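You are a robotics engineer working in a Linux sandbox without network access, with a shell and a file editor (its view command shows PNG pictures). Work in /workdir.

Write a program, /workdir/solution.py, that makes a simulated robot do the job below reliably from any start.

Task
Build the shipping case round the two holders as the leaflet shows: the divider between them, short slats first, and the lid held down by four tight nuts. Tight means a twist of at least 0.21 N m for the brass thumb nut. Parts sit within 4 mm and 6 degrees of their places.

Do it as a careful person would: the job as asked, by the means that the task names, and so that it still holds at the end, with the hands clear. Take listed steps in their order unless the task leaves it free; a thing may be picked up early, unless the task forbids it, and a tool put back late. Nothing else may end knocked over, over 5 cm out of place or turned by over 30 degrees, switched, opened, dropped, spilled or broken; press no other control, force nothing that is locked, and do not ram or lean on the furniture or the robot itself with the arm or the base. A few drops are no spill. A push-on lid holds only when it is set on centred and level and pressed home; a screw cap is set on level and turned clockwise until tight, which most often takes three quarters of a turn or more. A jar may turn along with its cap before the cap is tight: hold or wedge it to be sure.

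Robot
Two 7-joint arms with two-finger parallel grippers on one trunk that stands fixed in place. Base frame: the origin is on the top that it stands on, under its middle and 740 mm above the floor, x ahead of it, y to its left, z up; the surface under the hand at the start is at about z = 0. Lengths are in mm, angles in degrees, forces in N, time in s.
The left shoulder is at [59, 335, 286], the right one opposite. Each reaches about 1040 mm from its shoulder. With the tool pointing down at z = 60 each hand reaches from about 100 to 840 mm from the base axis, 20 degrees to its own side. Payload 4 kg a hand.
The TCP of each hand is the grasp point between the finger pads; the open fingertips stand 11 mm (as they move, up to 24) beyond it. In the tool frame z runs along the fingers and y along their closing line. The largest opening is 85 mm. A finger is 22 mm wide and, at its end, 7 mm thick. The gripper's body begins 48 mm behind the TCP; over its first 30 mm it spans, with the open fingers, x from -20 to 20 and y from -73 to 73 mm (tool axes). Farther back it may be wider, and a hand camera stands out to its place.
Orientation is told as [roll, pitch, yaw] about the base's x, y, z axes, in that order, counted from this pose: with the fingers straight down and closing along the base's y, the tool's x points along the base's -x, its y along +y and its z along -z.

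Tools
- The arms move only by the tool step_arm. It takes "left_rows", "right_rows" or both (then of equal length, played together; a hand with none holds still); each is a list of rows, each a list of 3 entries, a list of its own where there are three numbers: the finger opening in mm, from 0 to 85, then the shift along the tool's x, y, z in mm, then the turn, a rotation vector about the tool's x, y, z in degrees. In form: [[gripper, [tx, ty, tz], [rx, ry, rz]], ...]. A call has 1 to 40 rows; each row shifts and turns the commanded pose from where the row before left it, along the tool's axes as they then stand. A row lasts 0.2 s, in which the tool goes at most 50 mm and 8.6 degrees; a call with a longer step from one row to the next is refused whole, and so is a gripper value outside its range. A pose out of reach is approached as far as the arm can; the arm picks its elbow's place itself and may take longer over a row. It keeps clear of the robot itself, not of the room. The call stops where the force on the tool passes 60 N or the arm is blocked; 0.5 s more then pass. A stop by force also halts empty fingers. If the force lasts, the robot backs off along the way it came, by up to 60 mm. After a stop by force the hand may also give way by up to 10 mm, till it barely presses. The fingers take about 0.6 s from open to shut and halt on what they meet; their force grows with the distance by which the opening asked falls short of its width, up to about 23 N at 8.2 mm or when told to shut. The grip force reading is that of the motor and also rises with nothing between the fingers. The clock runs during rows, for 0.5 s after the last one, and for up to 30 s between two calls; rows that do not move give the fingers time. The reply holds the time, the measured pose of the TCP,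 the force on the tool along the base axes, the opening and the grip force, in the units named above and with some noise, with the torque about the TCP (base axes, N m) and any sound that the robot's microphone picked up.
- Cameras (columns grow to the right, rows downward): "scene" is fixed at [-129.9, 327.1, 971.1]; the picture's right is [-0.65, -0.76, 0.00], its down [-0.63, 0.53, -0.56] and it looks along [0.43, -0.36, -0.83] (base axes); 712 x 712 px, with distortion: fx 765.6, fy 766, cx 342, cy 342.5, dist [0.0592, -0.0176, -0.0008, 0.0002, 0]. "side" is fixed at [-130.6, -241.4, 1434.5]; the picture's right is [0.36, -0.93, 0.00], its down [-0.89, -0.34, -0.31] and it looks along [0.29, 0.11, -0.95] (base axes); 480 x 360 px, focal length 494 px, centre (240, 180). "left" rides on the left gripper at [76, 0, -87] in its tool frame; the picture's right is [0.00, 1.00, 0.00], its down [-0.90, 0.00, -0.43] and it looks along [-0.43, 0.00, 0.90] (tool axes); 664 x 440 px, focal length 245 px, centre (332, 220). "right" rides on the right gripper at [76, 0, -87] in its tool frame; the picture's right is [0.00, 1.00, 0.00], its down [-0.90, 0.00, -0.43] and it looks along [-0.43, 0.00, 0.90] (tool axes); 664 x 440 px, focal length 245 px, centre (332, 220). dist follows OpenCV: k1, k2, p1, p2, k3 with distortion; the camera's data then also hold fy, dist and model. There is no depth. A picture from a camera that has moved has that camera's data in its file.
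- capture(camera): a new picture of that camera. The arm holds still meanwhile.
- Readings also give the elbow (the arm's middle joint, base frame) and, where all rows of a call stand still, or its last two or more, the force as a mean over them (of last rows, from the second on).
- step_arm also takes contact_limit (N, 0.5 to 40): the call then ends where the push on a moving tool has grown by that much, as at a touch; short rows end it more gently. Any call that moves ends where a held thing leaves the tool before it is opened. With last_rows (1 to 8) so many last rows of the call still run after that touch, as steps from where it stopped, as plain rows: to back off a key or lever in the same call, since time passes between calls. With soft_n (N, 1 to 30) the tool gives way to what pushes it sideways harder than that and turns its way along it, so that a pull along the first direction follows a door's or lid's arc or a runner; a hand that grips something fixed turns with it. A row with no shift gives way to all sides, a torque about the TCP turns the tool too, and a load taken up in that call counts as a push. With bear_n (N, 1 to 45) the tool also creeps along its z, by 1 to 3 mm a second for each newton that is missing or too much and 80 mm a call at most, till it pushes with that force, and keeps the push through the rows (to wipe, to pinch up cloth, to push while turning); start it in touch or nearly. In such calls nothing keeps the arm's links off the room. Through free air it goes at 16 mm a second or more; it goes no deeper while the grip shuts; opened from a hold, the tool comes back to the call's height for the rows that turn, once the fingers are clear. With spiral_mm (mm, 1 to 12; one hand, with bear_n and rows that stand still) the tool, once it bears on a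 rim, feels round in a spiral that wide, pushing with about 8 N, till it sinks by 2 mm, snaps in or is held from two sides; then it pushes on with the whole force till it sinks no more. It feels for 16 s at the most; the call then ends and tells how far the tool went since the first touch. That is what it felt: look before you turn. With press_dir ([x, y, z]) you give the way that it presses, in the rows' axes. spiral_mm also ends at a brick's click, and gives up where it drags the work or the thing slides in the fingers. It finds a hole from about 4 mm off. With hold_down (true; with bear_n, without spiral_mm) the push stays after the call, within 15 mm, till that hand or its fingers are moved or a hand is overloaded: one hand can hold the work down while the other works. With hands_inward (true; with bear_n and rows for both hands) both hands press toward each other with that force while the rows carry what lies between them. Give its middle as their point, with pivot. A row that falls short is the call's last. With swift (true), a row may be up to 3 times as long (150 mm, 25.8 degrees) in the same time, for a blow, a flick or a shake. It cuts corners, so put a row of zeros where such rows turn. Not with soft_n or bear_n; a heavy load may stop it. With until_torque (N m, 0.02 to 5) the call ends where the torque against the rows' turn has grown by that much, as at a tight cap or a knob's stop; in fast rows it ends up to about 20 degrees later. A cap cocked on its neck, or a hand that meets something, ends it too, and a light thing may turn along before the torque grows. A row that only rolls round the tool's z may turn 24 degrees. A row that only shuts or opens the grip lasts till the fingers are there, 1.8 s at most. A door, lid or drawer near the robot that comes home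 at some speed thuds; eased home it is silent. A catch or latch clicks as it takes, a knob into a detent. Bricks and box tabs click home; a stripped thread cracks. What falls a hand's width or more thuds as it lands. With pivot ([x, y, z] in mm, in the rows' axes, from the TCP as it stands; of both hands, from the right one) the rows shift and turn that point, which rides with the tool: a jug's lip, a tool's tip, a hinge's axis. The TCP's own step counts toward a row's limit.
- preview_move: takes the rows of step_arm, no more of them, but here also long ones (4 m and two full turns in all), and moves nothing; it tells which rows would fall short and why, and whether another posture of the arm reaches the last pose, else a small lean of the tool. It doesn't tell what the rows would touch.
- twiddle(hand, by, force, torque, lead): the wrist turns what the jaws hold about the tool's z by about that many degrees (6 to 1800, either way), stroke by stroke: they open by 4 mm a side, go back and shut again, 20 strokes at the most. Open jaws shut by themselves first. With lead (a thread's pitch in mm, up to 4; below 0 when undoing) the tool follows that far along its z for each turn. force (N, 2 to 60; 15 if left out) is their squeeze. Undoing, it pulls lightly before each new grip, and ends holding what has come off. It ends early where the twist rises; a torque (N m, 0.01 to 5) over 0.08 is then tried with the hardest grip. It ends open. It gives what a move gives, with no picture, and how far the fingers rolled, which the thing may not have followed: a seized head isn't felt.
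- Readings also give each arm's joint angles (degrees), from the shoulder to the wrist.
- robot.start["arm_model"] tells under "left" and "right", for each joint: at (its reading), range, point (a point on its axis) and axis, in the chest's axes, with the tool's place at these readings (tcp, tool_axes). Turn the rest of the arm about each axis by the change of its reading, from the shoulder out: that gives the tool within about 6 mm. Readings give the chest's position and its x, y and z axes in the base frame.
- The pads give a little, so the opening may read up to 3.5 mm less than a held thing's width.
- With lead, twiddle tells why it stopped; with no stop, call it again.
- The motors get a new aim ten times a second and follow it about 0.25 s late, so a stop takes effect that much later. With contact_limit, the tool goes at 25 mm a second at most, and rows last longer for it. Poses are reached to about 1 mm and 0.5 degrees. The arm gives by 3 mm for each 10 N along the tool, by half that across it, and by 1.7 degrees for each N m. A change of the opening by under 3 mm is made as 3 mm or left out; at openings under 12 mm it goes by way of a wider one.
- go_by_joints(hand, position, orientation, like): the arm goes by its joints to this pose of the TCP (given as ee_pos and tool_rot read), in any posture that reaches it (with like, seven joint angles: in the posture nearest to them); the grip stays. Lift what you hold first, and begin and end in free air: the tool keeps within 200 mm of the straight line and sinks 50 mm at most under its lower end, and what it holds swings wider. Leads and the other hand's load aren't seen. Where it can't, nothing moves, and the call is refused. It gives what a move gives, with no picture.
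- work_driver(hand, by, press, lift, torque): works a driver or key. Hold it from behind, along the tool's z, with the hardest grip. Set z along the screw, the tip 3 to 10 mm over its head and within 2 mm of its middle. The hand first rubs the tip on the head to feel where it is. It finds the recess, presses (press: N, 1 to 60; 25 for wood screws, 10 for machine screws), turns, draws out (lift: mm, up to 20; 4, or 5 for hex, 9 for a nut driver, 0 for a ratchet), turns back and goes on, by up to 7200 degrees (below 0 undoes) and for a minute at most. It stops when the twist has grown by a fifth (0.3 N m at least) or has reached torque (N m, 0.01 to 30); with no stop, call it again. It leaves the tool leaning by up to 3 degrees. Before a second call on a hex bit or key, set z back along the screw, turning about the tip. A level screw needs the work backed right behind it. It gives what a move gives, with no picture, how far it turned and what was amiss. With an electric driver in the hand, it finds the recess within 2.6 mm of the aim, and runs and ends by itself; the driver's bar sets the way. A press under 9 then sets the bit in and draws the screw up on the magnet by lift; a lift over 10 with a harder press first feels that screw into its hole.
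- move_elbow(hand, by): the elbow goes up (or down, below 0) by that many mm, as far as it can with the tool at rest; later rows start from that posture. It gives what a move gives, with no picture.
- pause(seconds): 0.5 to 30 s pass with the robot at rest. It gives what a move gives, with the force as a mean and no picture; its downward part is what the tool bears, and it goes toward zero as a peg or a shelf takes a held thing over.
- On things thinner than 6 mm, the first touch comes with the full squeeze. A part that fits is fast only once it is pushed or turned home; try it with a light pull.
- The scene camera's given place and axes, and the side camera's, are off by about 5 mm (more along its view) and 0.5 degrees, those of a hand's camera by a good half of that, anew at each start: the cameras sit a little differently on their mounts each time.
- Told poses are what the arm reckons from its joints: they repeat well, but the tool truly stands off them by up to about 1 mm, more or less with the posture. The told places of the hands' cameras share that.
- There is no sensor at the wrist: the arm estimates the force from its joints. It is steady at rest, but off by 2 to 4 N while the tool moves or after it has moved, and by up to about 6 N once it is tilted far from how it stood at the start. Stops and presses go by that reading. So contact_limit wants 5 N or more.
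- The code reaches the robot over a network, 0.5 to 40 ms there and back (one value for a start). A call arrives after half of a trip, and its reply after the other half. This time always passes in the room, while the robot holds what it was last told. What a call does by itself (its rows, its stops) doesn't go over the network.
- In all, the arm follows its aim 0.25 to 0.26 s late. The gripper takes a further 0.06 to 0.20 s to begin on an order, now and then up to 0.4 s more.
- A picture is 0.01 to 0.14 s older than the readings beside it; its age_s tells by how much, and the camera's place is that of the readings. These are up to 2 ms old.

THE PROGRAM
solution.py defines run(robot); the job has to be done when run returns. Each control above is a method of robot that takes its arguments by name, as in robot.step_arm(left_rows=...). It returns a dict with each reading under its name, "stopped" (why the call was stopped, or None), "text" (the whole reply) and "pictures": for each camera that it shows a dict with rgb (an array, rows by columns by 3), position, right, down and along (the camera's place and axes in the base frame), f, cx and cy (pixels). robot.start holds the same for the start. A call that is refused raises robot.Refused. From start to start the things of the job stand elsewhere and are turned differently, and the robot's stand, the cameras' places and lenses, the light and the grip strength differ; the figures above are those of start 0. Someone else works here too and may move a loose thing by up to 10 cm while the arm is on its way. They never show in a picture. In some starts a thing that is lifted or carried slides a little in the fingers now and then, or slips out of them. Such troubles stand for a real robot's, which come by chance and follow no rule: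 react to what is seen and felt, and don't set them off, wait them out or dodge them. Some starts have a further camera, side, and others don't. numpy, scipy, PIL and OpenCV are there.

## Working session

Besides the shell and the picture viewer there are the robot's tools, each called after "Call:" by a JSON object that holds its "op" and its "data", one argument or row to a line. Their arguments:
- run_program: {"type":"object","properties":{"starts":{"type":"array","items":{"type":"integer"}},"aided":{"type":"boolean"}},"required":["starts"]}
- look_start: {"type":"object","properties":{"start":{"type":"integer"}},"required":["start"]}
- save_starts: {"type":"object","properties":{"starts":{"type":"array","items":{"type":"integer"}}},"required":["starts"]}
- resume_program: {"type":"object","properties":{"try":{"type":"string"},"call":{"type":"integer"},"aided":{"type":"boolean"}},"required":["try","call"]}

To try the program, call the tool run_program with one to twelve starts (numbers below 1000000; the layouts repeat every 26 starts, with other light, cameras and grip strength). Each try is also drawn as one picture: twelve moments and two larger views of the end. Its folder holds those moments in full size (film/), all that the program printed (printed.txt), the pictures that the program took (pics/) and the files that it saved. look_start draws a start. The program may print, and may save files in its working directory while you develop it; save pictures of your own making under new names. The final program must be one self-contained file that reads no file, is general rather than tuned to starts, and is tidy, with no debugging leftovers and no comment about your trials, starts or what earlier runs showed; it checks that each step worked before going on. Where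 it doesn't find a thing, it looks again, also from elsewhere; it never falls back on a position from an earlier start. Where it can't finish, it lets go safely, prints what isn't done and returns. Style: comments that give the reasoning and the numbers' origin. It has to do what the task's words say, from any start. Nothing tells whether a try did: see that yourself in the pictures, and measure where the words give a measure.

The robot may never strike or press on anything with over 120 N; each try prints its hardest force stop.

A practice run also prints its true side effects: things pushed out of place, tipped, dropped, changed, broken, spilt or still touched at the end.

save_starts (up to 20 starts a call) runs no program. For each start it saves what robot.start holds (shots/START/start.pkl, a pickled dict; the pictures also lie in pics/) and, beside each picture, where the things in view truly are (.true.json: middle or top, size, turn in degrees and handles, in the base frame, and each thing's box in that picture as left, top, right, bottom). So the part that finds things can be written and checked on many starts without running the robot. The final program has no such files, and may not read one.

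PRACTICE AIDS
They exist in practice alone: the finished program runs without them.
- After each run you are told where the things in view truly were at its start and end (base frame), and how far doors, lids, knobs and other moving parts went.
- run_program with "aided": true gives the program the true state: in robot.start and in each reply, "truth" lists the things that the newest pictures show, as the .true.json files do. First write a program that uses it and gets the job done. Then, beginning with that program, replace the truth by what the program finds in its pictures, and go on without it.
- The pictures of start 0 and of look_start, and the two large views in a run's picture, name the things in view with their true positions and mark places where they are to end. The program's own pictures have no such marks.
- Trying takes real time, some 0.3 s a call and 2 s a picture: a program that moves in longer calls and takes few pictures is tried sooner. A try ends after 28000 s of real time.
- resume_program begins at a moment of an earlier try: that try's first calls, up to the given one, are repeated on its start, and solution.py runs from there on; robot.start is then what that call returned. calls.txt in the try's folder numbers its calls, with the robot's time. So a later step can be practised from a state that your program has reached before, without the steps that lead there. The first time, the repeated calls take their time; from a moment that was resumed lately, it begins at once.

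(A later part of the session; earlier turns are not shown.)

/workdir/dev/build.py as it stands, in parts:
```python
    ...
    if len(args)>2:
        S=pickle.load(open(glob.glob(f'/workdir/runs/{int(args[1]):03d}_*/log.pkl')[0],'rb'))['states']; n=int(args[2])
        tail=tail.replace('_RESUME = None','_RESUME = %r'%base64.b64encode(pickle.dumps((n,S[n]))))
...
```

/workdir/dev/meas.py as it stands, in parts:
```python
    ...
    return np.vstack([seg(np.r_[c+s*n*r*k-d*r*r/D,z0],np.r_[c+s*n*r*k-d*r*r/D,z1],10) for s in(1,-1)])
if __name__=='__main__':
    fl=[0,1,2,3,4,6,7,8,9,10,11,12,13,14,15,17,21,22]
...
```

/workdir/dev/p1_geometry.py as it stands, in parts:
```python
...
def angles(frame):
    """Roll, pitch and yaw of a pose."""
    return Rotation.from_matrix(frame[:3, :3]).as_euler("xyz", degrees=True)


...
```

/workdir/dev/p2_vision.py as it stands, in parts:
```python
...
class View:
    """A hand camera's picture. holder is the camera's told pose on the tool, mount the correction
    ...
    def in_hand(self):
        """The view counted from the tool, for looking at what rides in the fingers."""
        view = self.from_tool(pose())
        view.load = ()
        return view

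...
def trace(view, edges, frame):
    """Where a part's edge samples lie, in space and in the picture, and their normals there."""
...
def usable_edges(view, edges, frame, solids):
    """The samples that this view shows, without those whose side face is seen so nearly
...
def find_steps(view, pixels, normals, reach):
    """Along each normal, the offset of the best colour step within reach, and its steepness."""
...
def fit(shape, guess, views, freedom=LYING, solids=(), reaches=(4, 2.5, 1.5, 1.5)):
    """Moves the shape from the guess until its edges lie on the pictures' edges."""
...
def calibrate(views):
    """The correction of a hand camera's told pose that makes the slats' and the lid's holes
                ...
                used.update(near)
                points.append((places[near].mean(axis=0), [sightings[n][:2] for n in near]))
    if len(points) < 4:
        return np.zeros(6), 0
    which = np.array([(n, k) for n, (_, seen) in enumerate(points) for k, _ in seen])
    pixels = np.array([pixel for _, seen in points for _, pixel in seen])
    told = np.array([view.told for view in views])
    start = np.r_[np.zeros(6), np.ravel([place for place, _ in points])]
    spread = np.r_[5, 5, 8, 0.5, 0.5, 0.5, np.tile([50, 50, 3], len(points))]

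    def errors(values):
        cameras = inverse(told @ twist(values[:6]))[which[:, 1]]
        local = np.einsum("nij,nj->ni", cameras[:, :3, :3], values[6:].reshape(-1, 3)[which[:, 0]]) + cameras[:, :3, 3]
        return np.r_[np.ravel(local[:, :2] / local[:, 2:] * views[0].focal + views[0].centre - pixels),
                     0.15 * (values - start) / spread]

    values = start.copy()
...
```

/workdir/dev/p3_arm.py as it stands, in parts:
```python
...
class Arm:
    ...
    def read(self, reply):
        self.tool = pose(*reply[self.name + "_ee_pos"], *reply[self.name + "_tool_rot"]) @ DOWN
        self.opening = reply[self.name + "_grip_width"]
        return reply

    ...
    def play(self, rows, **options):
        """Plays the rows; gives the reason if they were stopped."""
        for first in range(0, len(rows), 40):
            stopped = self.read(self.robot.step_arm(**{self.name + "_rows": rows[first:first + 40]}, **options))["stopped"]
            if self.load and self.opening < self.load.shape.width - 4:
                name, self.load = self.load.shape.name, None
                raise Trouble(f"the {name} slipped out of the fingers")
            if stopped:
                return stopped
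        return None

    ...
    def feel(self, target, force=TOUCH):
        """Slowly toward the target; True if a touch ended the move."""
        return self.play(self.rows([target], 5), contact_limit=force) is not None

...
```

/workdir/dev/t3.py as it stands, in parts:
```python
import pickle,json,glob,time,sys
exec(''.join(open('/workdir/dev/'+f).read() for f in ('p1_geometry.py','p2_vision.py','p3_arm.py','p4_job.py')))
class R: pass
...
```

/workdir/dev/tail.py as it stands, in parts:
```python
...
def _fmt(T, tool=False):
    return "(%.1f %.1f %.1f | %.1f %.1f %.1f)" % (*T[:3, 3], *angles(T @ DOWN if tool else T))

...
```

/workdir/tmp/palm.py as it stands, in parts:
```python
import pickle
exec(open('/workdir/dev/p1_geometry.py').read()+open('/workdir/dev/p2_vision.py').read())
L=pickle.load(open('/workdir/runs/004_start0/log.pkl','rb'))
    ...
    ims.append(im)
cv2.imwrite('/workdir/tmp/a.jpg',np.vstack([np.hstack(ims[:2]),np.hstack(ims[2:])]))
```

```bash
cd /workdir && grep -v "fit.* holder hand.*s0.[1-4]" runs/008_start0/log.txt | sed -n '92,260p' | cut -c1-250 | sed 's/step_arm //; s/_rows//; s/contact_limit/cl/'
```

```text
   fit47 holder hand [71] (-0.6 -26.5 142.2 | 176.4 -0.3 -0.4) moved [-0.1, 0.1, 0.0, 0.1, 0.1, 0.1] s0.72
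   fit48 case  [69, 71] (406.0 -110.1 1.5 | -0.0 0.0 -179.8) moved [0.2, 0.3, 1.2, -0.0, -0.1, -0.0] s0.86
#72 t148 right {'right': 34, 'cl': 8} [406.7, -192.4, 195.1] [-3.8, 0.0, -180.0] F [0.1, -0.2, 1.4] M [-0.1, 0.01, 0.1] w 7.7 q [-20, 24, -51, 110, 18, 55, -40]  
   fit49 holder hand [73] (0.5 -26.4 142.5 | 176.4 0.2 -0.3) moved [1.1, -0.1, -0.3, -0.0, -0.4, -0.1] s0.69
   fit62 holder hand [73] (0.4 -26.4 142.5 | 176.4 0.1 -0.3) moved [1.0, -0.0, -0.3, -0.0, -0.4, -0.1] s0.68
   fit67 holder hand [73] (0.3 -26.4 150.0 | 176.3 1.1 0.1) moved [0.9, 0.0, -0.8, -0.1, -1.3, -0.6] s0.55
   fit68 holder hand [73] (19.0 -26.4 147.3 | 176.3 7.4 0.0) moved [1.6, -0.1, 0.5, -0.1, 0.4, -0.4] s0.51
#74 t150 right {'right': 3, 'cl': 8} [405.8, -192.3, 187.4] [-3.8, 0.0, 180.0] F [0.0, 0.0, 2.3] M [-0.11, -0.12, 0.11] w 7.7 q [-19, 24, -51, 111, 19, 53, -40]  
#75 t151 right {'right': 1, 'cl': 8} [405.9, -191.8, 182.9] [-3.3, -0.4, -180.0] F [1.4, 0.0, 1.6] M [-0.17, 0.08, 0.05] w 7.7 q [-18, 25, -50, 110, 20, 53, -41]  
   misfit 0.77 [40.9 40.6 40.7 40.4]
#76 t153 right {'right': 8, 'cl': 8} [406.4, -192.8, 156.5] [-3.6, 0.0, 179.9] F [1.5, -0.7, 4.0] M [-0.17, 0.35, -0.02] w 7.7 q [-16, 27, -48, 113, 22, 48, -43] stopped in row 8 (right hand): the force on the tool changed by
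   fit80 holder hand [77] (-0.2 -26.5 141.8 | 176.5 -0.1 -0.2) moved [-0.7, 0.1, 0.7, 0.1, 0.3, -0.1] s0.77
   misfit 0.44 [15.1 15.2 15.1 15.1]
#78 t162 right {'right': 40, 'cl': 16} [406.9, -193.4, 350.8] [-3.6, -0.1, 179.9] F [0.0, -0.8, 2.2] M [-0.05, -0.02, -0.04] w 7.7 q [-25, 14, -55, 89, 8, 81, -30]  
#79 t162 right {'right': 2, 'cl': 16} [406.7, -193.4, 357.6] [-3.6, 0.0, 179.9] F [0.0, -1.7, 1.8] M [0.09, -0.03, 0.04] w 7.7 q [-25, 13, -55, 88, 8, 82, -30]  
== call 79 real 191s: insert, 19 steps left, next holder
   fit81 holder hand [80] (-0.4 -26.6 142.0 | 176.5 -0.2 -0.3) moved [-0.2, 0.1, -0.2, 0.0, 0.1, 0.2] s0.73
#81 t164 right {'right': 4} [306.2, -141.9, 429.3] [-3.6, 0.0, 179.9] F [0.4, 0.3, 0.5] M [-0.19, -0.02, -0.01] w 7.7 q [-26, -1, -57, 85, -4, 94, -32]  
   fit82 case  [82] (405.6 -109.9 1.5 | 0.0 -0.1 -179.8) moved [0.4, -0.2, 0.0, 0.0, -0.1, 0.0] s0.81
#83 t166 right {'right': 4} [405.9, -192.7, 357.5] [-3.5, 0.0, 179.4] F [0.8, -1.4, 1.0] M [0.06, -0.01, 0.02] w 7.7 q [-26, 14, -56, 88, 8, 83, -31]  
   fit83 holder hand [84] (-0.4 -26.7 142.0 | 176.5 -0.2 -0.3) moved [0.0, 0.1, -0.0, 0.0, 0.0, 0.0] s0.72
   fit84 case  [82, 84] (405.5 -110.0 1.7 | 0.0 -0.1 -179.9) moved [0.0, 0.1, 0.2, 0.0, -0.0, -0.0] s0.82
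#85 t173 right {'right': 34, 'cl': 8} [406.0, -192.2, 196.2] [-3.4, -0.1, 180.0] F [1.0, 0.5, 2.1] M [-0.21, 0.07, -0.09] w 7.7 q [-19, 23, -50, 109, 18, 55, -39]  
   fit85 holder hand [86] (0.3 -26.7 142.4 | 176.5 0.1 -0.4) moved [0.6, -0.0, -0.4, -0.0, -0.3, 0.0] s0.70
#87 t174 right {'right': 3, 'cl': 8} [405.9, -192.8, 186.7] [-3.4, -0.1, 180.0] F [1.7, 0.4, 1.7] M [-0.08, 0.14, 0.04] w 7.7 q [-18, 24, -50, 110, 19, 53, -40]  
#88 t175 right {'right': 1, 'cl': 8} [405.7, -192.1, 183.8] [-3.3, -0.1, 179.5] F [1.7, -0.2, 0.3] M [0.01, 0.14, -0.05] w 7.7 q [-18, 24, -49, 111, 19, 53, -41]  
   misfit 0.59 [41.4 41.3 41.5 41.4]
#89 t177 right {'right': 8, 'cl': 8} [405.6, -192.1, 156.4] [-3.9, -0.2, 179.4] F [-0.4, -0.3, -0.3] M [-0.08, -0.1, -0.07] w 7.7 q [-16, 27, -48, 113, 22, 48, -43] stopped in row 8 (right hand): the force on the tool changed
   fit86 holder hand [90] (0.1 -26.8 142.1 | 176.5 0.1 -0.2) moved [-0.1, 0.1, 0.3, 0.0, 0.0, -0.1] s0.79
   misfit 1.59 [14.5 14.9 14.5 14.9]
#91 t178 right {'right': 1} [405.6, -192.1, 156.4] [-3.9, -0.1, 179.4] F [-0.6, -0.3, 1.4] M [-0.03, -0.11, -0.07] w 16.0 q [-16, 27, -48, 113, 22, 48, -43]  
#92 t179 right {'right': 3} [406.1, -192.0, 242.6] [-3.9, 0.0, 179.4] F [0.5, -0.6, 3.3] M [0.0, 0.03, -0.09] w 16.0 q [-22, 19, -53, 104, 13, 62, -36]  
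   fit87 holder  [93] (405.3 -156.2 16.3 | 0.1 -0.0 179.4) moved [0.3, -0.8, 2.5, 0.0, 0.1, -0.7] s0.77
== call 93 real 212s: do_step, 18 steps left, next holder
#94 t181 right {'right': 7} [482.2, -439.8, 242.1] [3.5, -0.5, -174.4] F [0.3, 0.1, 3.7] M [0.06, -0.02, -0.02] w 28.2 q [-44, 27, -47, 93, 25, 70, -3]  
   fit88 holder  [95] (484.8 -475.2 4.0 | 0.2 0.1 5.2) moved [0.4, -0.6, 0.2, -0.0, 0.0, -0.1] s0.82
#96 t182 right {'right': 3} [481.9, -439.7, 186.3] [4.0, -0.2, -174.9] F [0.4, -3.9, 3.0] M [0.63, -0.02, 0.08] w 28.2 q [-42, 31, -45, 99, 30, 61, -9]  
   fit89 holder  [97] (484.7 -475.1 4.1 | 0.1 0.1 5.1) moved [-0.2, 0.2, 0.1, -0.0, 0.0, -0.1] s0.71
   fit90 holder  [95, 97] (484.7 -475.3 3.9 | 0.1 0.1 5.1) moved [-0.0, -0.2, -0.2, -0.0, -0.0, 0.0] s0.76
#98 t185 right {'right': 10, 'cl': 8} [482.0, -440.0, 144.0] [3.6, 0.2, -175.0] F [-0.2, -0.2, 2.6] M [0.07, -0.28, -0.05] w 28.2 q [-41, 34, -42, 103, 32, 54, -11]  
   fit91 holder  [99, 97] (484.5 -475.4 3.7 | 0.0 0.1 5.2) moved [-0.2, -0.1, -0.2, -0.1, 0.0, 0.0] s0.66
#100 t186 right {'right': 1} [482.0, -439.8, 143.8] [3.6, 0.2, -174.9] F [-0.2, 0.0, 3.0] M [0.05, -0.2, -0.07] w 7.7 q [-41, 34, -42, 103, 32, 54, -11]  
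#101 t188 right {'right': 6} [482.4, -440.5, 357.8] [3.5, 0.2, -174.9] F [0.0, -0.9, 0.8] M [0.22, 0.09, 0.0] w 7.7 q [-44, 22, -49, 77, 20, 88, 2]  
== call 101 real 222s: insert, 18 steps left, next holder
   fit92 holder hand [102] (2.6 26.4 142.2 | -176.1 1.0 0.1) moved [2.6, -0.2, -0.2, 0.1, -1.0, -0.0] s0.62
   fit105 holder hand [102] (2.7 26.4 142.3 | -176.1 1.0 0.1) moved [2.7, -0.2, -0.2, 0.1, -1.0, -0.0] s0.62
#103 t190 right {'right': 8} [306.3, -176.5, 428.9] [4.1, -1.3, -179.7] F [1.4, -0.2, 1.2] M [0.06, 0.12, -0.08] w 7.7 q [-27, 2, -62, 84, 4, 99, -35]  
   fit123 case  [104] (405.8 -109.9 2.0 | -0.4 -0.3 -179.5) moved [-0.3, -0.1, 0.2, -0.5, -0.2, 0.4] s0.75
#105 t193 right {'right': 5} [406.7, -30.1, 360.4] [3.3, -1.0, -179.5] F [-1.1, -0.6, 1.2] M [0.1, -0.22, 0.05] w 7.7 q [11, 32, -58, 67, 28, 97, -63]  
   fit124 holder hand [106] (1.5 26.5 142.0 | -176.1 0.6 -0.1) moved [-1.2, -0.1, 0.3, 0.0, 0.4, 0.2] s0.63
   fit137 holder hand [106] (1.9 26.5 142.1 | -176.1 0.8 -0.1) moved [-0.8, -0.0, 0.2, 0.0, 0.2, 0.2] s0.63
   fit155 case  [104, 106] (405.5 -109.6 1.8 | -0.1 -0.2 -179.8) moved [0.3, -0.3, -0.2, 0.3, 0.1, -0.3] s0.70
#107 t201 right {'right': 35, 'cl': 8} [406.9, -25.5, 193.7] [3.5, -0.7, -179.8] F [-0.7, -2.3, 1.2] M [0.44, -0.19, -0.03] w 7.7 q [11, 40, -54, 89, 34, 72, -71]  
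   fit156 holder hand [108] (2.4 26.6 142.2 | -176.1 1.0 -0.2) moved [0.9, -0.1, -0.2, -0.0, -0.4, 0.1] s0.56
   fit169 holder hand [108] (2.3 26.6 142.2 | -176.1 1.0 -0.2) moved [0.9, -0.1, -0.2, -0.0, -0.4, 0.1] s0.55
   fit174 holder hand [108] (2.2 26.4 149.6 | -176.1 1.9 -0.8) moved [0.7, 0.1, -0.7, 0.0, -1.2, 0.7] s0.51
#109 t203 right {'right': 3, 'cl': 8} [405.9, -27.0, 186.9] [3.8, -1.1, 179.7] F [0.2, -1.1, 0.5] M [0.26, -0.07, -0.04] w 7.7 q [11, 40, -53, 90, 34, 72, -72]  
#110 t204 right {'right': 1, 'cl': 8} [406.5, -27.7, 183.2] [3.8, -1.1, 179.7] F [1.2, -1.4, 0.4] M [0.3, 0.15, -0.07] w 7.7 q [11, 40, -53, 90, 34, 71, -72]  
   misfit 1.21 [41.2 41.1 41.2 41.2]
#111 t204 right {'right': 1, 'cl': 8} [405.5, -26.7, 180.7] [3.7, -1.1, -179.8] F [0.7, -1.6, 0.0] M [0.39, 0.09, -0.04] w 7.7 q [11, 40, -53, 90, 34, 71, -72]  
   misfit 0.50 [38.6 38.6 38.6 38.7]
#112 t206 right {'right': 7, 'cl': 8} [406.6, -26.3, 156.1] [4.0, -1.2, -179.8] F [0.2, -0.6, 2.9] M [0.1, -0.13, -0.04] w 7.7 q [12, 43, -53, 92, 37, 68, -73] stopped in row 7 (right hand): the force on the tool changed by a
   fit187 holder hand [113] (4.2 26.8 142.2 | -176.2 1.8 -0.2) moved [1.8, -0.2, -0.0, -0.1, -0.8, 0.1] s0.55
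   fit200 holder hand [113] (4.2 26.8 142.2 | -176.2 1.8 -0.2) moved [1.8, -0.2, -0.0, -0.1, -0.8, 0.1] s0.56
   misfit 2.81 [13.9 13.7 14.7 14.4]
#114 t208 right {'right': 1} [405.9, -27.2, 156.0] [3.7, -1.6, -179.8] F [-0.3, -1.2, 1.8] M [0.13, -0.07, -0.03] w 16.0 q [11, 43, -53, 92, 36, 68, -73]  
#115 t210 right {'right': 3} [405.8, -26.5, 242.9] [3.6, -1.6, -179.8] F [0.7, -1.3, 2.3] M [0.11, 0.04, 0.03] w 16.0 q [10, 37, -56, 83, 31, 80, -68]  
   fit218 holder  [116] (404.2 -63.3 15.2 | -0.1 0.1 -179.9) moved [1.2, 0.6, 1.3, 0.1, 0.3, -0.1] s0.75
== call 116 real 254s: do_step, 17 steps left, next short slat
#117 t215 right {'right': 25} [257.5, -347.8, 244.0] [-0.1, 19.8, -5.3] F [1.9, -3.0, 1.6] M [0.35, 0.3, -0.16] w 38.1 q [-53, 68, -121, 116, 35, 108, 95]  
   fit219 short slat  [118] (253.0 -347.3 2.6 | -0.1 0.1 175.0) moved [0.2, -0.0, -0.3, 0.0, 0.0, 0.0] s1.00
#119 t217 right {'right': 5} [256.6, -347.6, 73.5] [0.0, 20.0, -4.8] F [-0.1, -3.0, 3.2] M [0.51, -0.08, -0.12] w 38.1 q [-52, 83, -100, 131, 58, 94, 94]  
   fit220 short slat  [120] (253.3 -346.9 3.2 | -0.0 0.2 175.0) moved [-0.3, -0.4, 0.6, 0.0, 0.1, -0.1] s0.82
   fit221 short slat  [118, 120] (253.2 -347.1 3.2 | -0.1 0.3 175.0) moved [0.0, 0.2, 0.0, -0.0, 0.0, 0.0] s0.89
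#121 t219 right {'right': 10, 'cl': 8} [258.4, -347.5, 33.9] [0.0, 19.9, -4.8] F [0.1, -2.1, 2.7] M [0.24, -0.11, -0.08] w 38.1 q [-52, 87, -94, 132, 66, 93, 94]  
   fit222 short slat  [122, 120] (253.2 -346.9 3.2 | -0.0 0.4 175.0) moved [0.0, -0.1, 0.0, 0.0, 0.1, 0.0] s0.77
#123 t220 right {'right': 1, 'cl': 8} [258.0, -347.4, 32.8] [0.1, 19.2, -5.3] F [-0.7, -2.1, 2.8] M [0.2, -0.21, -0.13] w 38.1 q [-52, 87, -94, 132, 66, 92, 93]  
#124 t221 right {'right': 1} [258.0, -347.4, 32.7] [0.2, 19.2, -5.3] F [-0.7, -1.9, 2.8] M [0.2, -0.2, -0.11] w 17.9 q [-52, 87, -94, 132, 66, 92, 93]  
#125 t224 right {'right': 6} [258.0, -346.8, 246.8] [0.1, 19.2, -5.3] F [1.5, -2.7, 2.8] M [0.21, 0.07, -0.27] w 17.9 q [-57, 62, -116, 116, 34, 103, 102]  
== call 125 real 268s: insert, 17 steps left, next short slat
   fit223 short slat hand [126] (-5.0 0.2 31.0 | -179.9 -19.5 -0.3) moved [1.2, -0.2, -1.1, 0.0, -0.5, 0.3] s1.00
#127 t227 right {'right': 8} [511.7, -162.8, 264.2] [0.1, 19.6, -0.1] F [0.2, -2.8, 2.7] M [0.34, -0.07, -0.16] w 17.9 q [-9, 58, -77, 58, 41, 109, 129]  
   fit224 case  [128] (404.9 -110.0 2.2 | -0.1 -0.2 -179.9) moved [0.6, 0.3, 0.4, 0.0, -0.0, -0.0] s0.79
#129 t229 right {'right': 4} [412.2, -214.0, 250.4] [0.1, 19.8, 0.0] F [0.6, -1.7, 2.1] M [0.31, 0.08, -0.15] w 17.9 q [-26, 52, -84, 86, 35, 98, 122]  
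   fit225 short slat hand [130] (-4.9 0.2 31.6 | -179.9 -20.3 -0.3) moved [0.3, -0.0, -0.6, 0.0, 0.8, -0.0] s0.83
   fit226 case  [128, 130] (405.0 -109.9 2.3 | 0.0 -0.1 -179.8) moved [-0.2, -0.0, 0.1, 0.1, 0.1, 0.1] s0.75
#131 t230 right {'right': 3, 'cl': 8} [412.4, -212.5, 242.0] [0.1, 20.5, 0.0] F [1.1, -2.4, 2.4] M [0.31, 0.05, -0.12] w 17.9 q [-25, 53, -83, 86, 35, 98, 122]  
#132 t231 right {'right': 1, 'cl': 8} [411.6, -213.6, 238.1] [0.1, 20.5, 0.0] F [1.2, -2.0, 2.3] M [0.28, 0.1, -0.07] w 17.9 q [-25, 53, -83, 87, 35, 97, 122]  
   misfit 0.85 [204.5 204.3]
#133 t232 right {'right': 1, 'cl': 8} [413.1, -213.3, 235.6] [0.1, 20.5, 0.0] F [1.1, -1.6, 1.9] M [0.22, 0.11, -0.01] w 17.9 q [-25, 53, -82, 87, 35, 97, 122]  
   misfit 0.81 [202.  201.8]
#134 t232 right {'right': 1, 'cl': 8} [412.1, -212.6, 234.4] [-0.3, 20.1, -0.1] F [1.1, -1.5, 1.7] M [0.18, 0.21, -0.06] w 17.9 q [-25, 53, -82, 87, 36, 96, 122]  
   misfit 0.38 [200.4 201. ]
#135 t234 right {'right': 8, 'cl': 8} [411.8, -213.3, 202.1] [0.0, 20.5, 0.1] F [-0.2, -1.6, 1.1] M [0.18, 0.03, -0.17] w 17.9 q [-25, 56, -81, 90, 38, 93, 121]  
   fit227 short slat hand [136] (-5.1 0.1 32.1 | -179.9 -18.9 -0.1) moved [0.0, 0.1, -0.5, -0.0, -1.4, -0.2] s0.78
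   misfit 0.58 [169.5 166.4]
#137 t236 right {'right': 1} [411.8, -213.3, 202.0] [0.0, 20.5, 0.1] F [0.0, -1.7, 1.4] M [0.18, 0.04, -0.17] w 25.9 q [-25, 56, -81, 90, 38, 93, 121]  ['heard: thud']
#138 t236 right {'right': 1} [411.4, -213.7, 243.6] [0.1, 20.4, 0.1] F [0.2, -1.1, 3.5] M [0.21, -0.08, -0.15] w 25.9 q [-25, 52, -82, 86, 34, 97, 122]  
   fit228 short slat  [139] (406.1 -213.0 14.3 | 0.0 -0.1 179.7) moved [-0.6, 0.0, -0.0, -0.0, -0.0, -0.5] s0.81
== call 139 real 289s: do_step, 16 steps left, next short slat
#140 t238 right {'right': 6} [211.2, -292.4, 242.6] [0.3, 26.3, -0.6] F [0.9, -0.9, 1.7] M [0.08, 0.13, -0.21] w 38.1 q [-54, 45, -101, 120, 22, 88, 118]  
   fit229 short slat  [141] (206.1 -292.0 2.4 | -0.0 0.2 179.2) moved [-0.5, -0.5, -0.4, 0.0, -0.0, -0.0] s1.00
#142 t240 right {'right': 5} [210.7, -292.5, 73.6] [-0.1, 27.3, -0.9] F [1.0, -2.0, 2.4] M [0.22, -0.01, -0.22] w 38.1 q [-40, 60, -75, 133, 45, 65, 108]  
   fit230 short slat  [143] (205.9 -292.4 2.5 | -0.0 0.3 179.2) moved [0.3, 0.4, 0.1, -0.0, 0.0, 0.0] s0.98
   fit231 short slat  [141, 143] (205.9 -292.3 2.4 | -0.0 0.3 179.2) moved [-0.1, -0.1, -0.1, -0.0, -0.0, -0.1] s0.98
#144 t243 right {'right': 10, 'cl': 8} [213.0, -291.8, 33.5] [0.0, 26.7, -0.9] F [0.6, -1.0, 3.6] M [0.07, -0.1, -0.09] w 38.1 q [-36, 64, -68, 134, 53, 60, 105]  
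   fit232 short slat  [145, 143] (205.9 -292.4 2.3 | -0.0 0.4 179.2) moved [-0.0, 0.0, -0.1, -0.0, 0.1, 0.1] s0.94
#146 t244 right {'right': 1, 'cl': 8} [212.1, -292.4, 31.4] [0.0, 26.7, -0.9] F [1.0, -0.5, 3.1] M [0.0, -0.02, -0.04] w 38.1 q [-36, 64, -68, 134, 54, 60, 105]  
#147 t245 right {'right': 1} [212.1, -292.4, 31.4] [0.0, 26.7, -0.9] F [1.1, -0.4, 3.0] M [0.0, 0.01, -0.04] w 17.9 q [-36, 64, -68, 134, 54, 60, 105]  
#148 t246 right {'right': 6} [211.7, -292.7, 247.5] [0.0, 26.7, -1.0] F [-0.3, -1.2, -0.2] M [0.09, 0.04, -0.15] w 17.9 q [-54, 44, -101, 119, 21, 89, 118]  
== call 148 real 299s: insert, 16 steps left, next short slat
   fit233 short slat hand [149] (-6.9 0.3 30.0 | -179.9 -28.6 -0.2) moved [1.2, -0.3, -0.1, 0.0, 1.6, 0.2] s0.84
#150 t253 right {'right': 25} [295.5, -56.4, 263.0] [0.3, 28.9, -179.6] F [-0.2, 0.2, 2.0] M [-0.06, 0.1, 0.02] w 17.9 q [-109, -3, -176, 120, 35, 51, -88]  
   fit234 case  [151] (404.3 -111.0 2.2 | 0.1 0.0 -179.7) moved [0.7, 1.0, -0.1, 0.1, 0.1, 0.1] s0.75
#152 t255 right {'right': 4} [394.7, -7.5, 248.8] [-0.1, 28.5, -179.8] F [-2.3, 0.6, 2.0] M [-0.18, -0.24, -0.03] w 17.9 q [-99, -17, -148, 107, 20, 41, -65]  
   fit235 short slat hand [153] (-7.0 0.1 28.0 | -179.9 -26.6 -0.2) moved [-1.1, 0.1, 1.7, -0.0, -2.0, -0.0] s0.82
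   fit236 case  [151, 153] (404.3 -110.9 1.9 | 0.1 0.0 -179.7) moved [0.0, -0.1, -0.3, 0.0, 0.0, -0.0] s0.73
#154 t256 right {'right': 4, 'cl': 8} [397.0, -8.1, 237.2] [0.0, 26.8, 179.9] F [-1.4, -1.2, 2.6] M [0.18, -0.15, 0.05] w 17.9 q [-101, -18, -149, 107, 17, 41, -62]  
#155 t257 right {'right': 1, 'cl': 8} [397.8, -7.1, 233.9] [0.5, 26.5, -179.9] F [-1.5, -1.2, 3.4] M [0.16, -0.13, 0.05] w 17.9 q [-101, -19, -149, 107, 16, 41, -62]  
   misfit 0.51 [203.8 204.2]
#156 t259 right {'right': 9, 'cl': 8} [396.9, -7.6, 198.6] [-0.2, 26.5, -179.8] F [-0.1, 0.2, 2.9] M [-0.07, 0.03, -0.11] w 17.9 q [-101, -22, -148, 111, 15, 34, -62]  
   fit237 short slat hand [157] (-7.1 0.2 27.5 | -179.9 -26.5 -0.2) moved [-0.3, -0.0, 0.4, -0.0, -0.1, -0.0] s0.78
   misfit 0.86 [169.1 169.1]
#158 t261 right {'right': 1} [396.9, -7.2, 198.9] [-0.3, 26.4, -179.8] F [-0.4, 1.0, 3.2] M [-0.16, -0.04, -0.16] w 25.9 q [-101, -22, -148, 111, 15, 34, -62]  ['heard: thud']
#159 t262 right {'right': 1} [397.5, -7.4, 241.8] [-0.3, 26.4, -179.8] F [1.2, 1.0, 3.9] M [-0.08, 0.35, -0.11] w 25.9 q [-101, -18, -149, 107, 16, 41, -61]  
   fit238 short slat  [160] (403.3 -6.6 13.8 | 0.2 0.0 -179.8) moved [0.4, -1.3, 0.1, 0.1, 0.0, -0.1] s0.78
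== call 160 real 322s: do_step, 15 steps left, next long slat
#161 t268 right {'right': 20} [419.0, -488.1, 300.6] [0.0, 0.2, -43.0] F [-1.2, -0.1, 3.3] M [0.03, -0.18, -0.06] w 25.9 q [-177, -16, -140, 92, -10, 76, 175]  
!! TROUBLE the right hand didn't get where it was sent: out of reach
Traceback (most recent call last):
  File "solution.py", line 1119, in run
    experiment(job)
    ~~~~~~~~~~^^^^^
  File "solution.py", line 1110, in experiment
    for k in range(7): job.do_step(job.steps[0])
                       ~~~~~~~~~~~^^^^^^^^^^^^^^
  File "solution.py", line 1095, in g
    _mark(self, "%s, %d steps left, next %s" % (name, len(self.steps), self.steps[0].shape.name if self.steps else "")); return f(self, *a, **k)
                                                                                                                                ~^^^^^^^^^^^^^^^
  File "solution.py", line 995, in do_step
    self.make_way_for(arm)
    ~~~~~~~~~~~~~~~~~^^^^^
  File "solution.py", line 783, in make_way_for
    other.park()
    ~~~~~~~~~~^^
  File "solution.py", line 698, in park
    self.travel(rest)
    ~~~~~~~~~~~^^^^^^
  File "solution.py", line 692, in travel
    self.move(*(self.aloft(tool) for tool in (self.tool, target) if self.lowest(tool) < TRAVEL_Z - 3), target)
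    ~~~~~~~~~^^^^^^^^^^^^^^^^^^^^^^^^^^^^^^^^^^^^^^^^^^^^^^^^^^^^^^^^^^^^^^^^^^^^^^^^^^^^^^^^^^^^^^^^^^^^^^^^^
  File "solution.py", line 669, in move
    raise Trouble(f"the {self.name} hand didn't get where it was sent: {stopped or 'out of reach'}")
<run_path>.Trouble: the right hand didn't get where it was sent: out of reach

== call 161 real 326s: end
```

```bash
cd /workdir && cat > dev/lab.py <<'E'
"""offline helpers: R=Run(8); R.view(id), R.show([fit numbers])"""
import pickle,glob,json,sys,time
exec(''.join(open('/workdir/dev/'+f).read() for f in ('p1_geometry.py','p2_vision.py','p3_arm.py','p4_job.py')))
np.set_printoptions(suppress=True,precision=2,linewidth=200)
SH={s.name:s for s in list(globals().values()) if isinstance(s,Shape)}
def fmt(T): return "(%.1f %.1f %.1f | %.1f %.1f %.1f)" % (*T[:3, 3], *angles(T))
class Run:
    def __init__(s,n):
        s.dir=glob.glob(f'/workdir/runs/{n:03d}_*')[0]; d=pickle.load(open(s.dir+'/log.pkl','rb'))
        s.fits,s.states=d['fits'],d['states']; s.views={v['id']:v for v in d['views']}
        s.mounts={}
        for v in d['views']: s.mounts[v['hand']]=v['mount']
        s.files=sorted(glob.glob(s.dir+'/pics/*.png'),key=lambda f:int(f.split('/')[-1].split('_')[0]))
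        s.files=[f for f in s.files if not f.split('/')[-1].startswith('000')][-len(s.views):]
        s.file=dict(zip(sorted(s.views),s.files))
    def view(s,i,mount=None):
        v=s.views[i]; T=v['told']
        pic=dict(rgb=cv2.imread(s.file[i])[...,::-1],f=245.,cx=332.,cy=220.,position=T[:3,3],right=T[:3,0],down=T[:3,1],along=T[:3,2])
        w=View(pic,v['holder'],s.mounts[v['hand']] if mount is None else mount,v['opening'],v['load']); w.id=i; w.rgb=pic['rgb']; return w
    def fit_views(s,k):
        f=s.fits[k]; return [s.view(i).in_hand() if f['in_hand'] else s.view(i) for i in f['views']]
    def refit(s,k,**kw):
        f=s.fits[k]; return fit(SH[f['shape']],f['guess'],s.fit_views(k),*f['a'],**{**f['k'],**kw})
    def draw(s,k,which=-1,size=660,part=None):
        f=s.fits[k]; solids=f['k'].get('solids',f['a'][1] if len(f['a'])>1 else ())
        return overlay(s.fit_views(k)[which],SH[f['shape']],f['pose'] if part is None else part.pose,solids,size,'fit%d'%k)
def overlay(v,shape,T,solids=(),size=660,tag=''):
    rows=usable_edges(v,shape.edges,T,solids)
    if not len(rows): return cv2.resize(v.rgb[...,::-1],(size,size))
    _,px,n=trace(v,rows,T); off,st=find_steps(v,px,n,1.5)
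    c=(px.min(0)+px.max(0))/2; h=max((px.max(0)-px.min(0)).max()/2+15,40); z=size/2/h
    M=np.array([[z,0,size/2-z*c[0]],[0,z,size/2-z*c[1]]]); im=cv2.warpAffine(np.ascontiguousarray(v.rgb[...,::-1]),M,(size,size),flags=cv2.INTER_CUBIC)
    for p,o,t in zip(px,off,st):
        q=M@np.r_[p,1]; cv2.circle(im,tuple(int(a*16) for a in q),24,(0,255,0) if t>5 and abs(o)<.7 else (0,0,255) if t>5 else (255,0,0),-1,cv2.LINE_AA,4)
    cv2.putText(im,'%s v%d'%(tag,v.id),(5,20),0,.6,(0,255,255),2); return im
def sheet(ims,n=3,out='/workdir/tmp/a.jpg'):
    ims=list(ims)
    while len(ims)%n: ims.append(ims[0]*0)
    cv2.imwrite(out,np.vstack([np.hstack(ims[i:i+n]) for i in range(0,len(ims),n)]))
if __name__=='__main__':
    R=Run(int(sys.argv[1]))
    if sys.argv[2]=='v':
        ims=[]
        for i in map(int,sys.argv[3:]):
            im=cv2.imread(R.file[i]); cv2.putText(im,str(i),(5,25),0,.8,(0,0,255),2); ims.append(im)
        sheet(ims,min(3,len(ims)) if len(ims)!=4 else 2)
    else: sheet([R.draw(*map(int,k.split(':'))) for k in sys.argv[2:]],min(3,len(sys.argv)-2))
E
ls runs/008_start0/pics | head -14; python3 dev/lab.py 8 223 225 233 235 15 187
```

```text
000_left.json
000_left.png
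000_right.json
000_right.png
000_scene.json
000_scene.png
000_side.json
000_side.png
015_right.json
015_right.png
018_right.json
018_right.png
020_right.json
020_right.png
```

View /workdir/tmp/a.jpg

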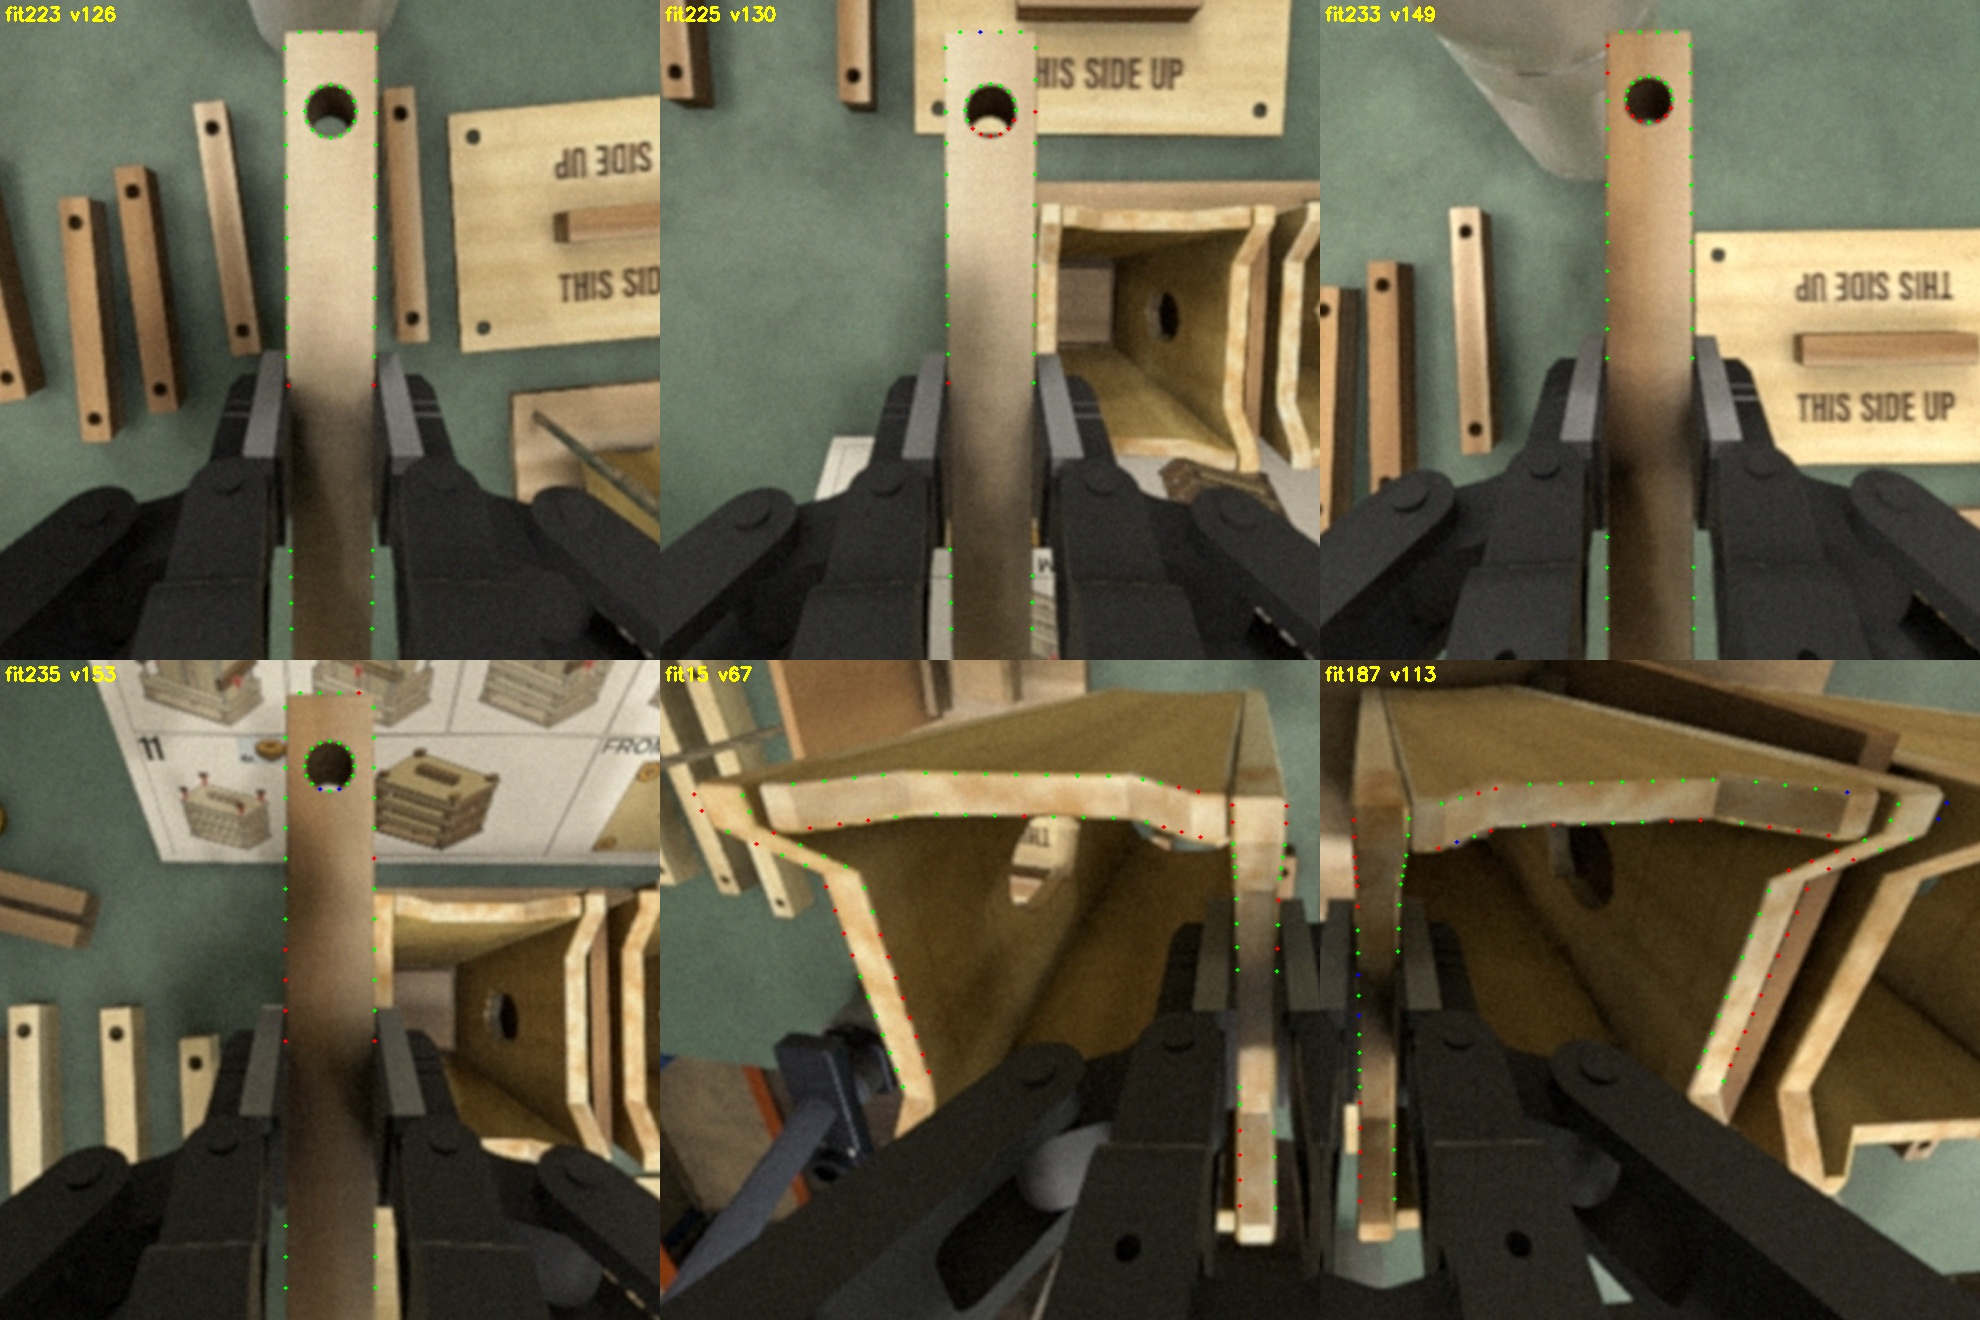

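```bash
cd /workdir && cat > tmp/c1.py <<'E'
exec(open('/workdir/dev/lab.py').read().split("if __name__")[0])
R=Run(8)
src=open('/workdir/dev/p2_vision.py').read()
for zs in (3,1,.5,.3,.1):
    exec(src.replace('[50, 50, 3]','[50, 50, %g]'%zs))
    for h in ('right','left'):
        ids=[i for i in sorted(R.views) if R.views[i]['hand']==h][:6]
        m,n=calibrate([R.view(i,np.zeros(6)) for i in ids]); print(zs,h,m,n)
E
python3 tmp/c1.py; python3 dev/lab.py 8 v 12 14 16 18 20 22
```

```text
3 right [-1.79 -0.23  4.85 -0.28  0.11 -0.11] 71
3 left [ 1.54  0.69 -0.09 -0.22  0.1   0.06] 71
1 right [-2.6   0.78  3.52 -0.17  0.23 -0.12] 58
1 left [ 1.62  0.88 -0.49 -0.2   0.08  0.09] 65
0.5 right [-2.61 -0.49  7.1  -0.24  0.19 -0.09] 51
0.5 left [ 1.58  0.69 -0.13 -0.21  0.09  0.08] 66
0.3 right [-2.45 -0.78  7.41 -0.27  0.17 -0.08] 51
0.3 left [ 1.56  0.67 -0.17 -0.22  0.09  0.07] 66
0.1 right [-2.37 -0.87  7.53 -0.28  0.15 -0.08] 52
0.1 left [ 1.53  0.64 -0.19 -0.22  0.09  0.07] 66
```

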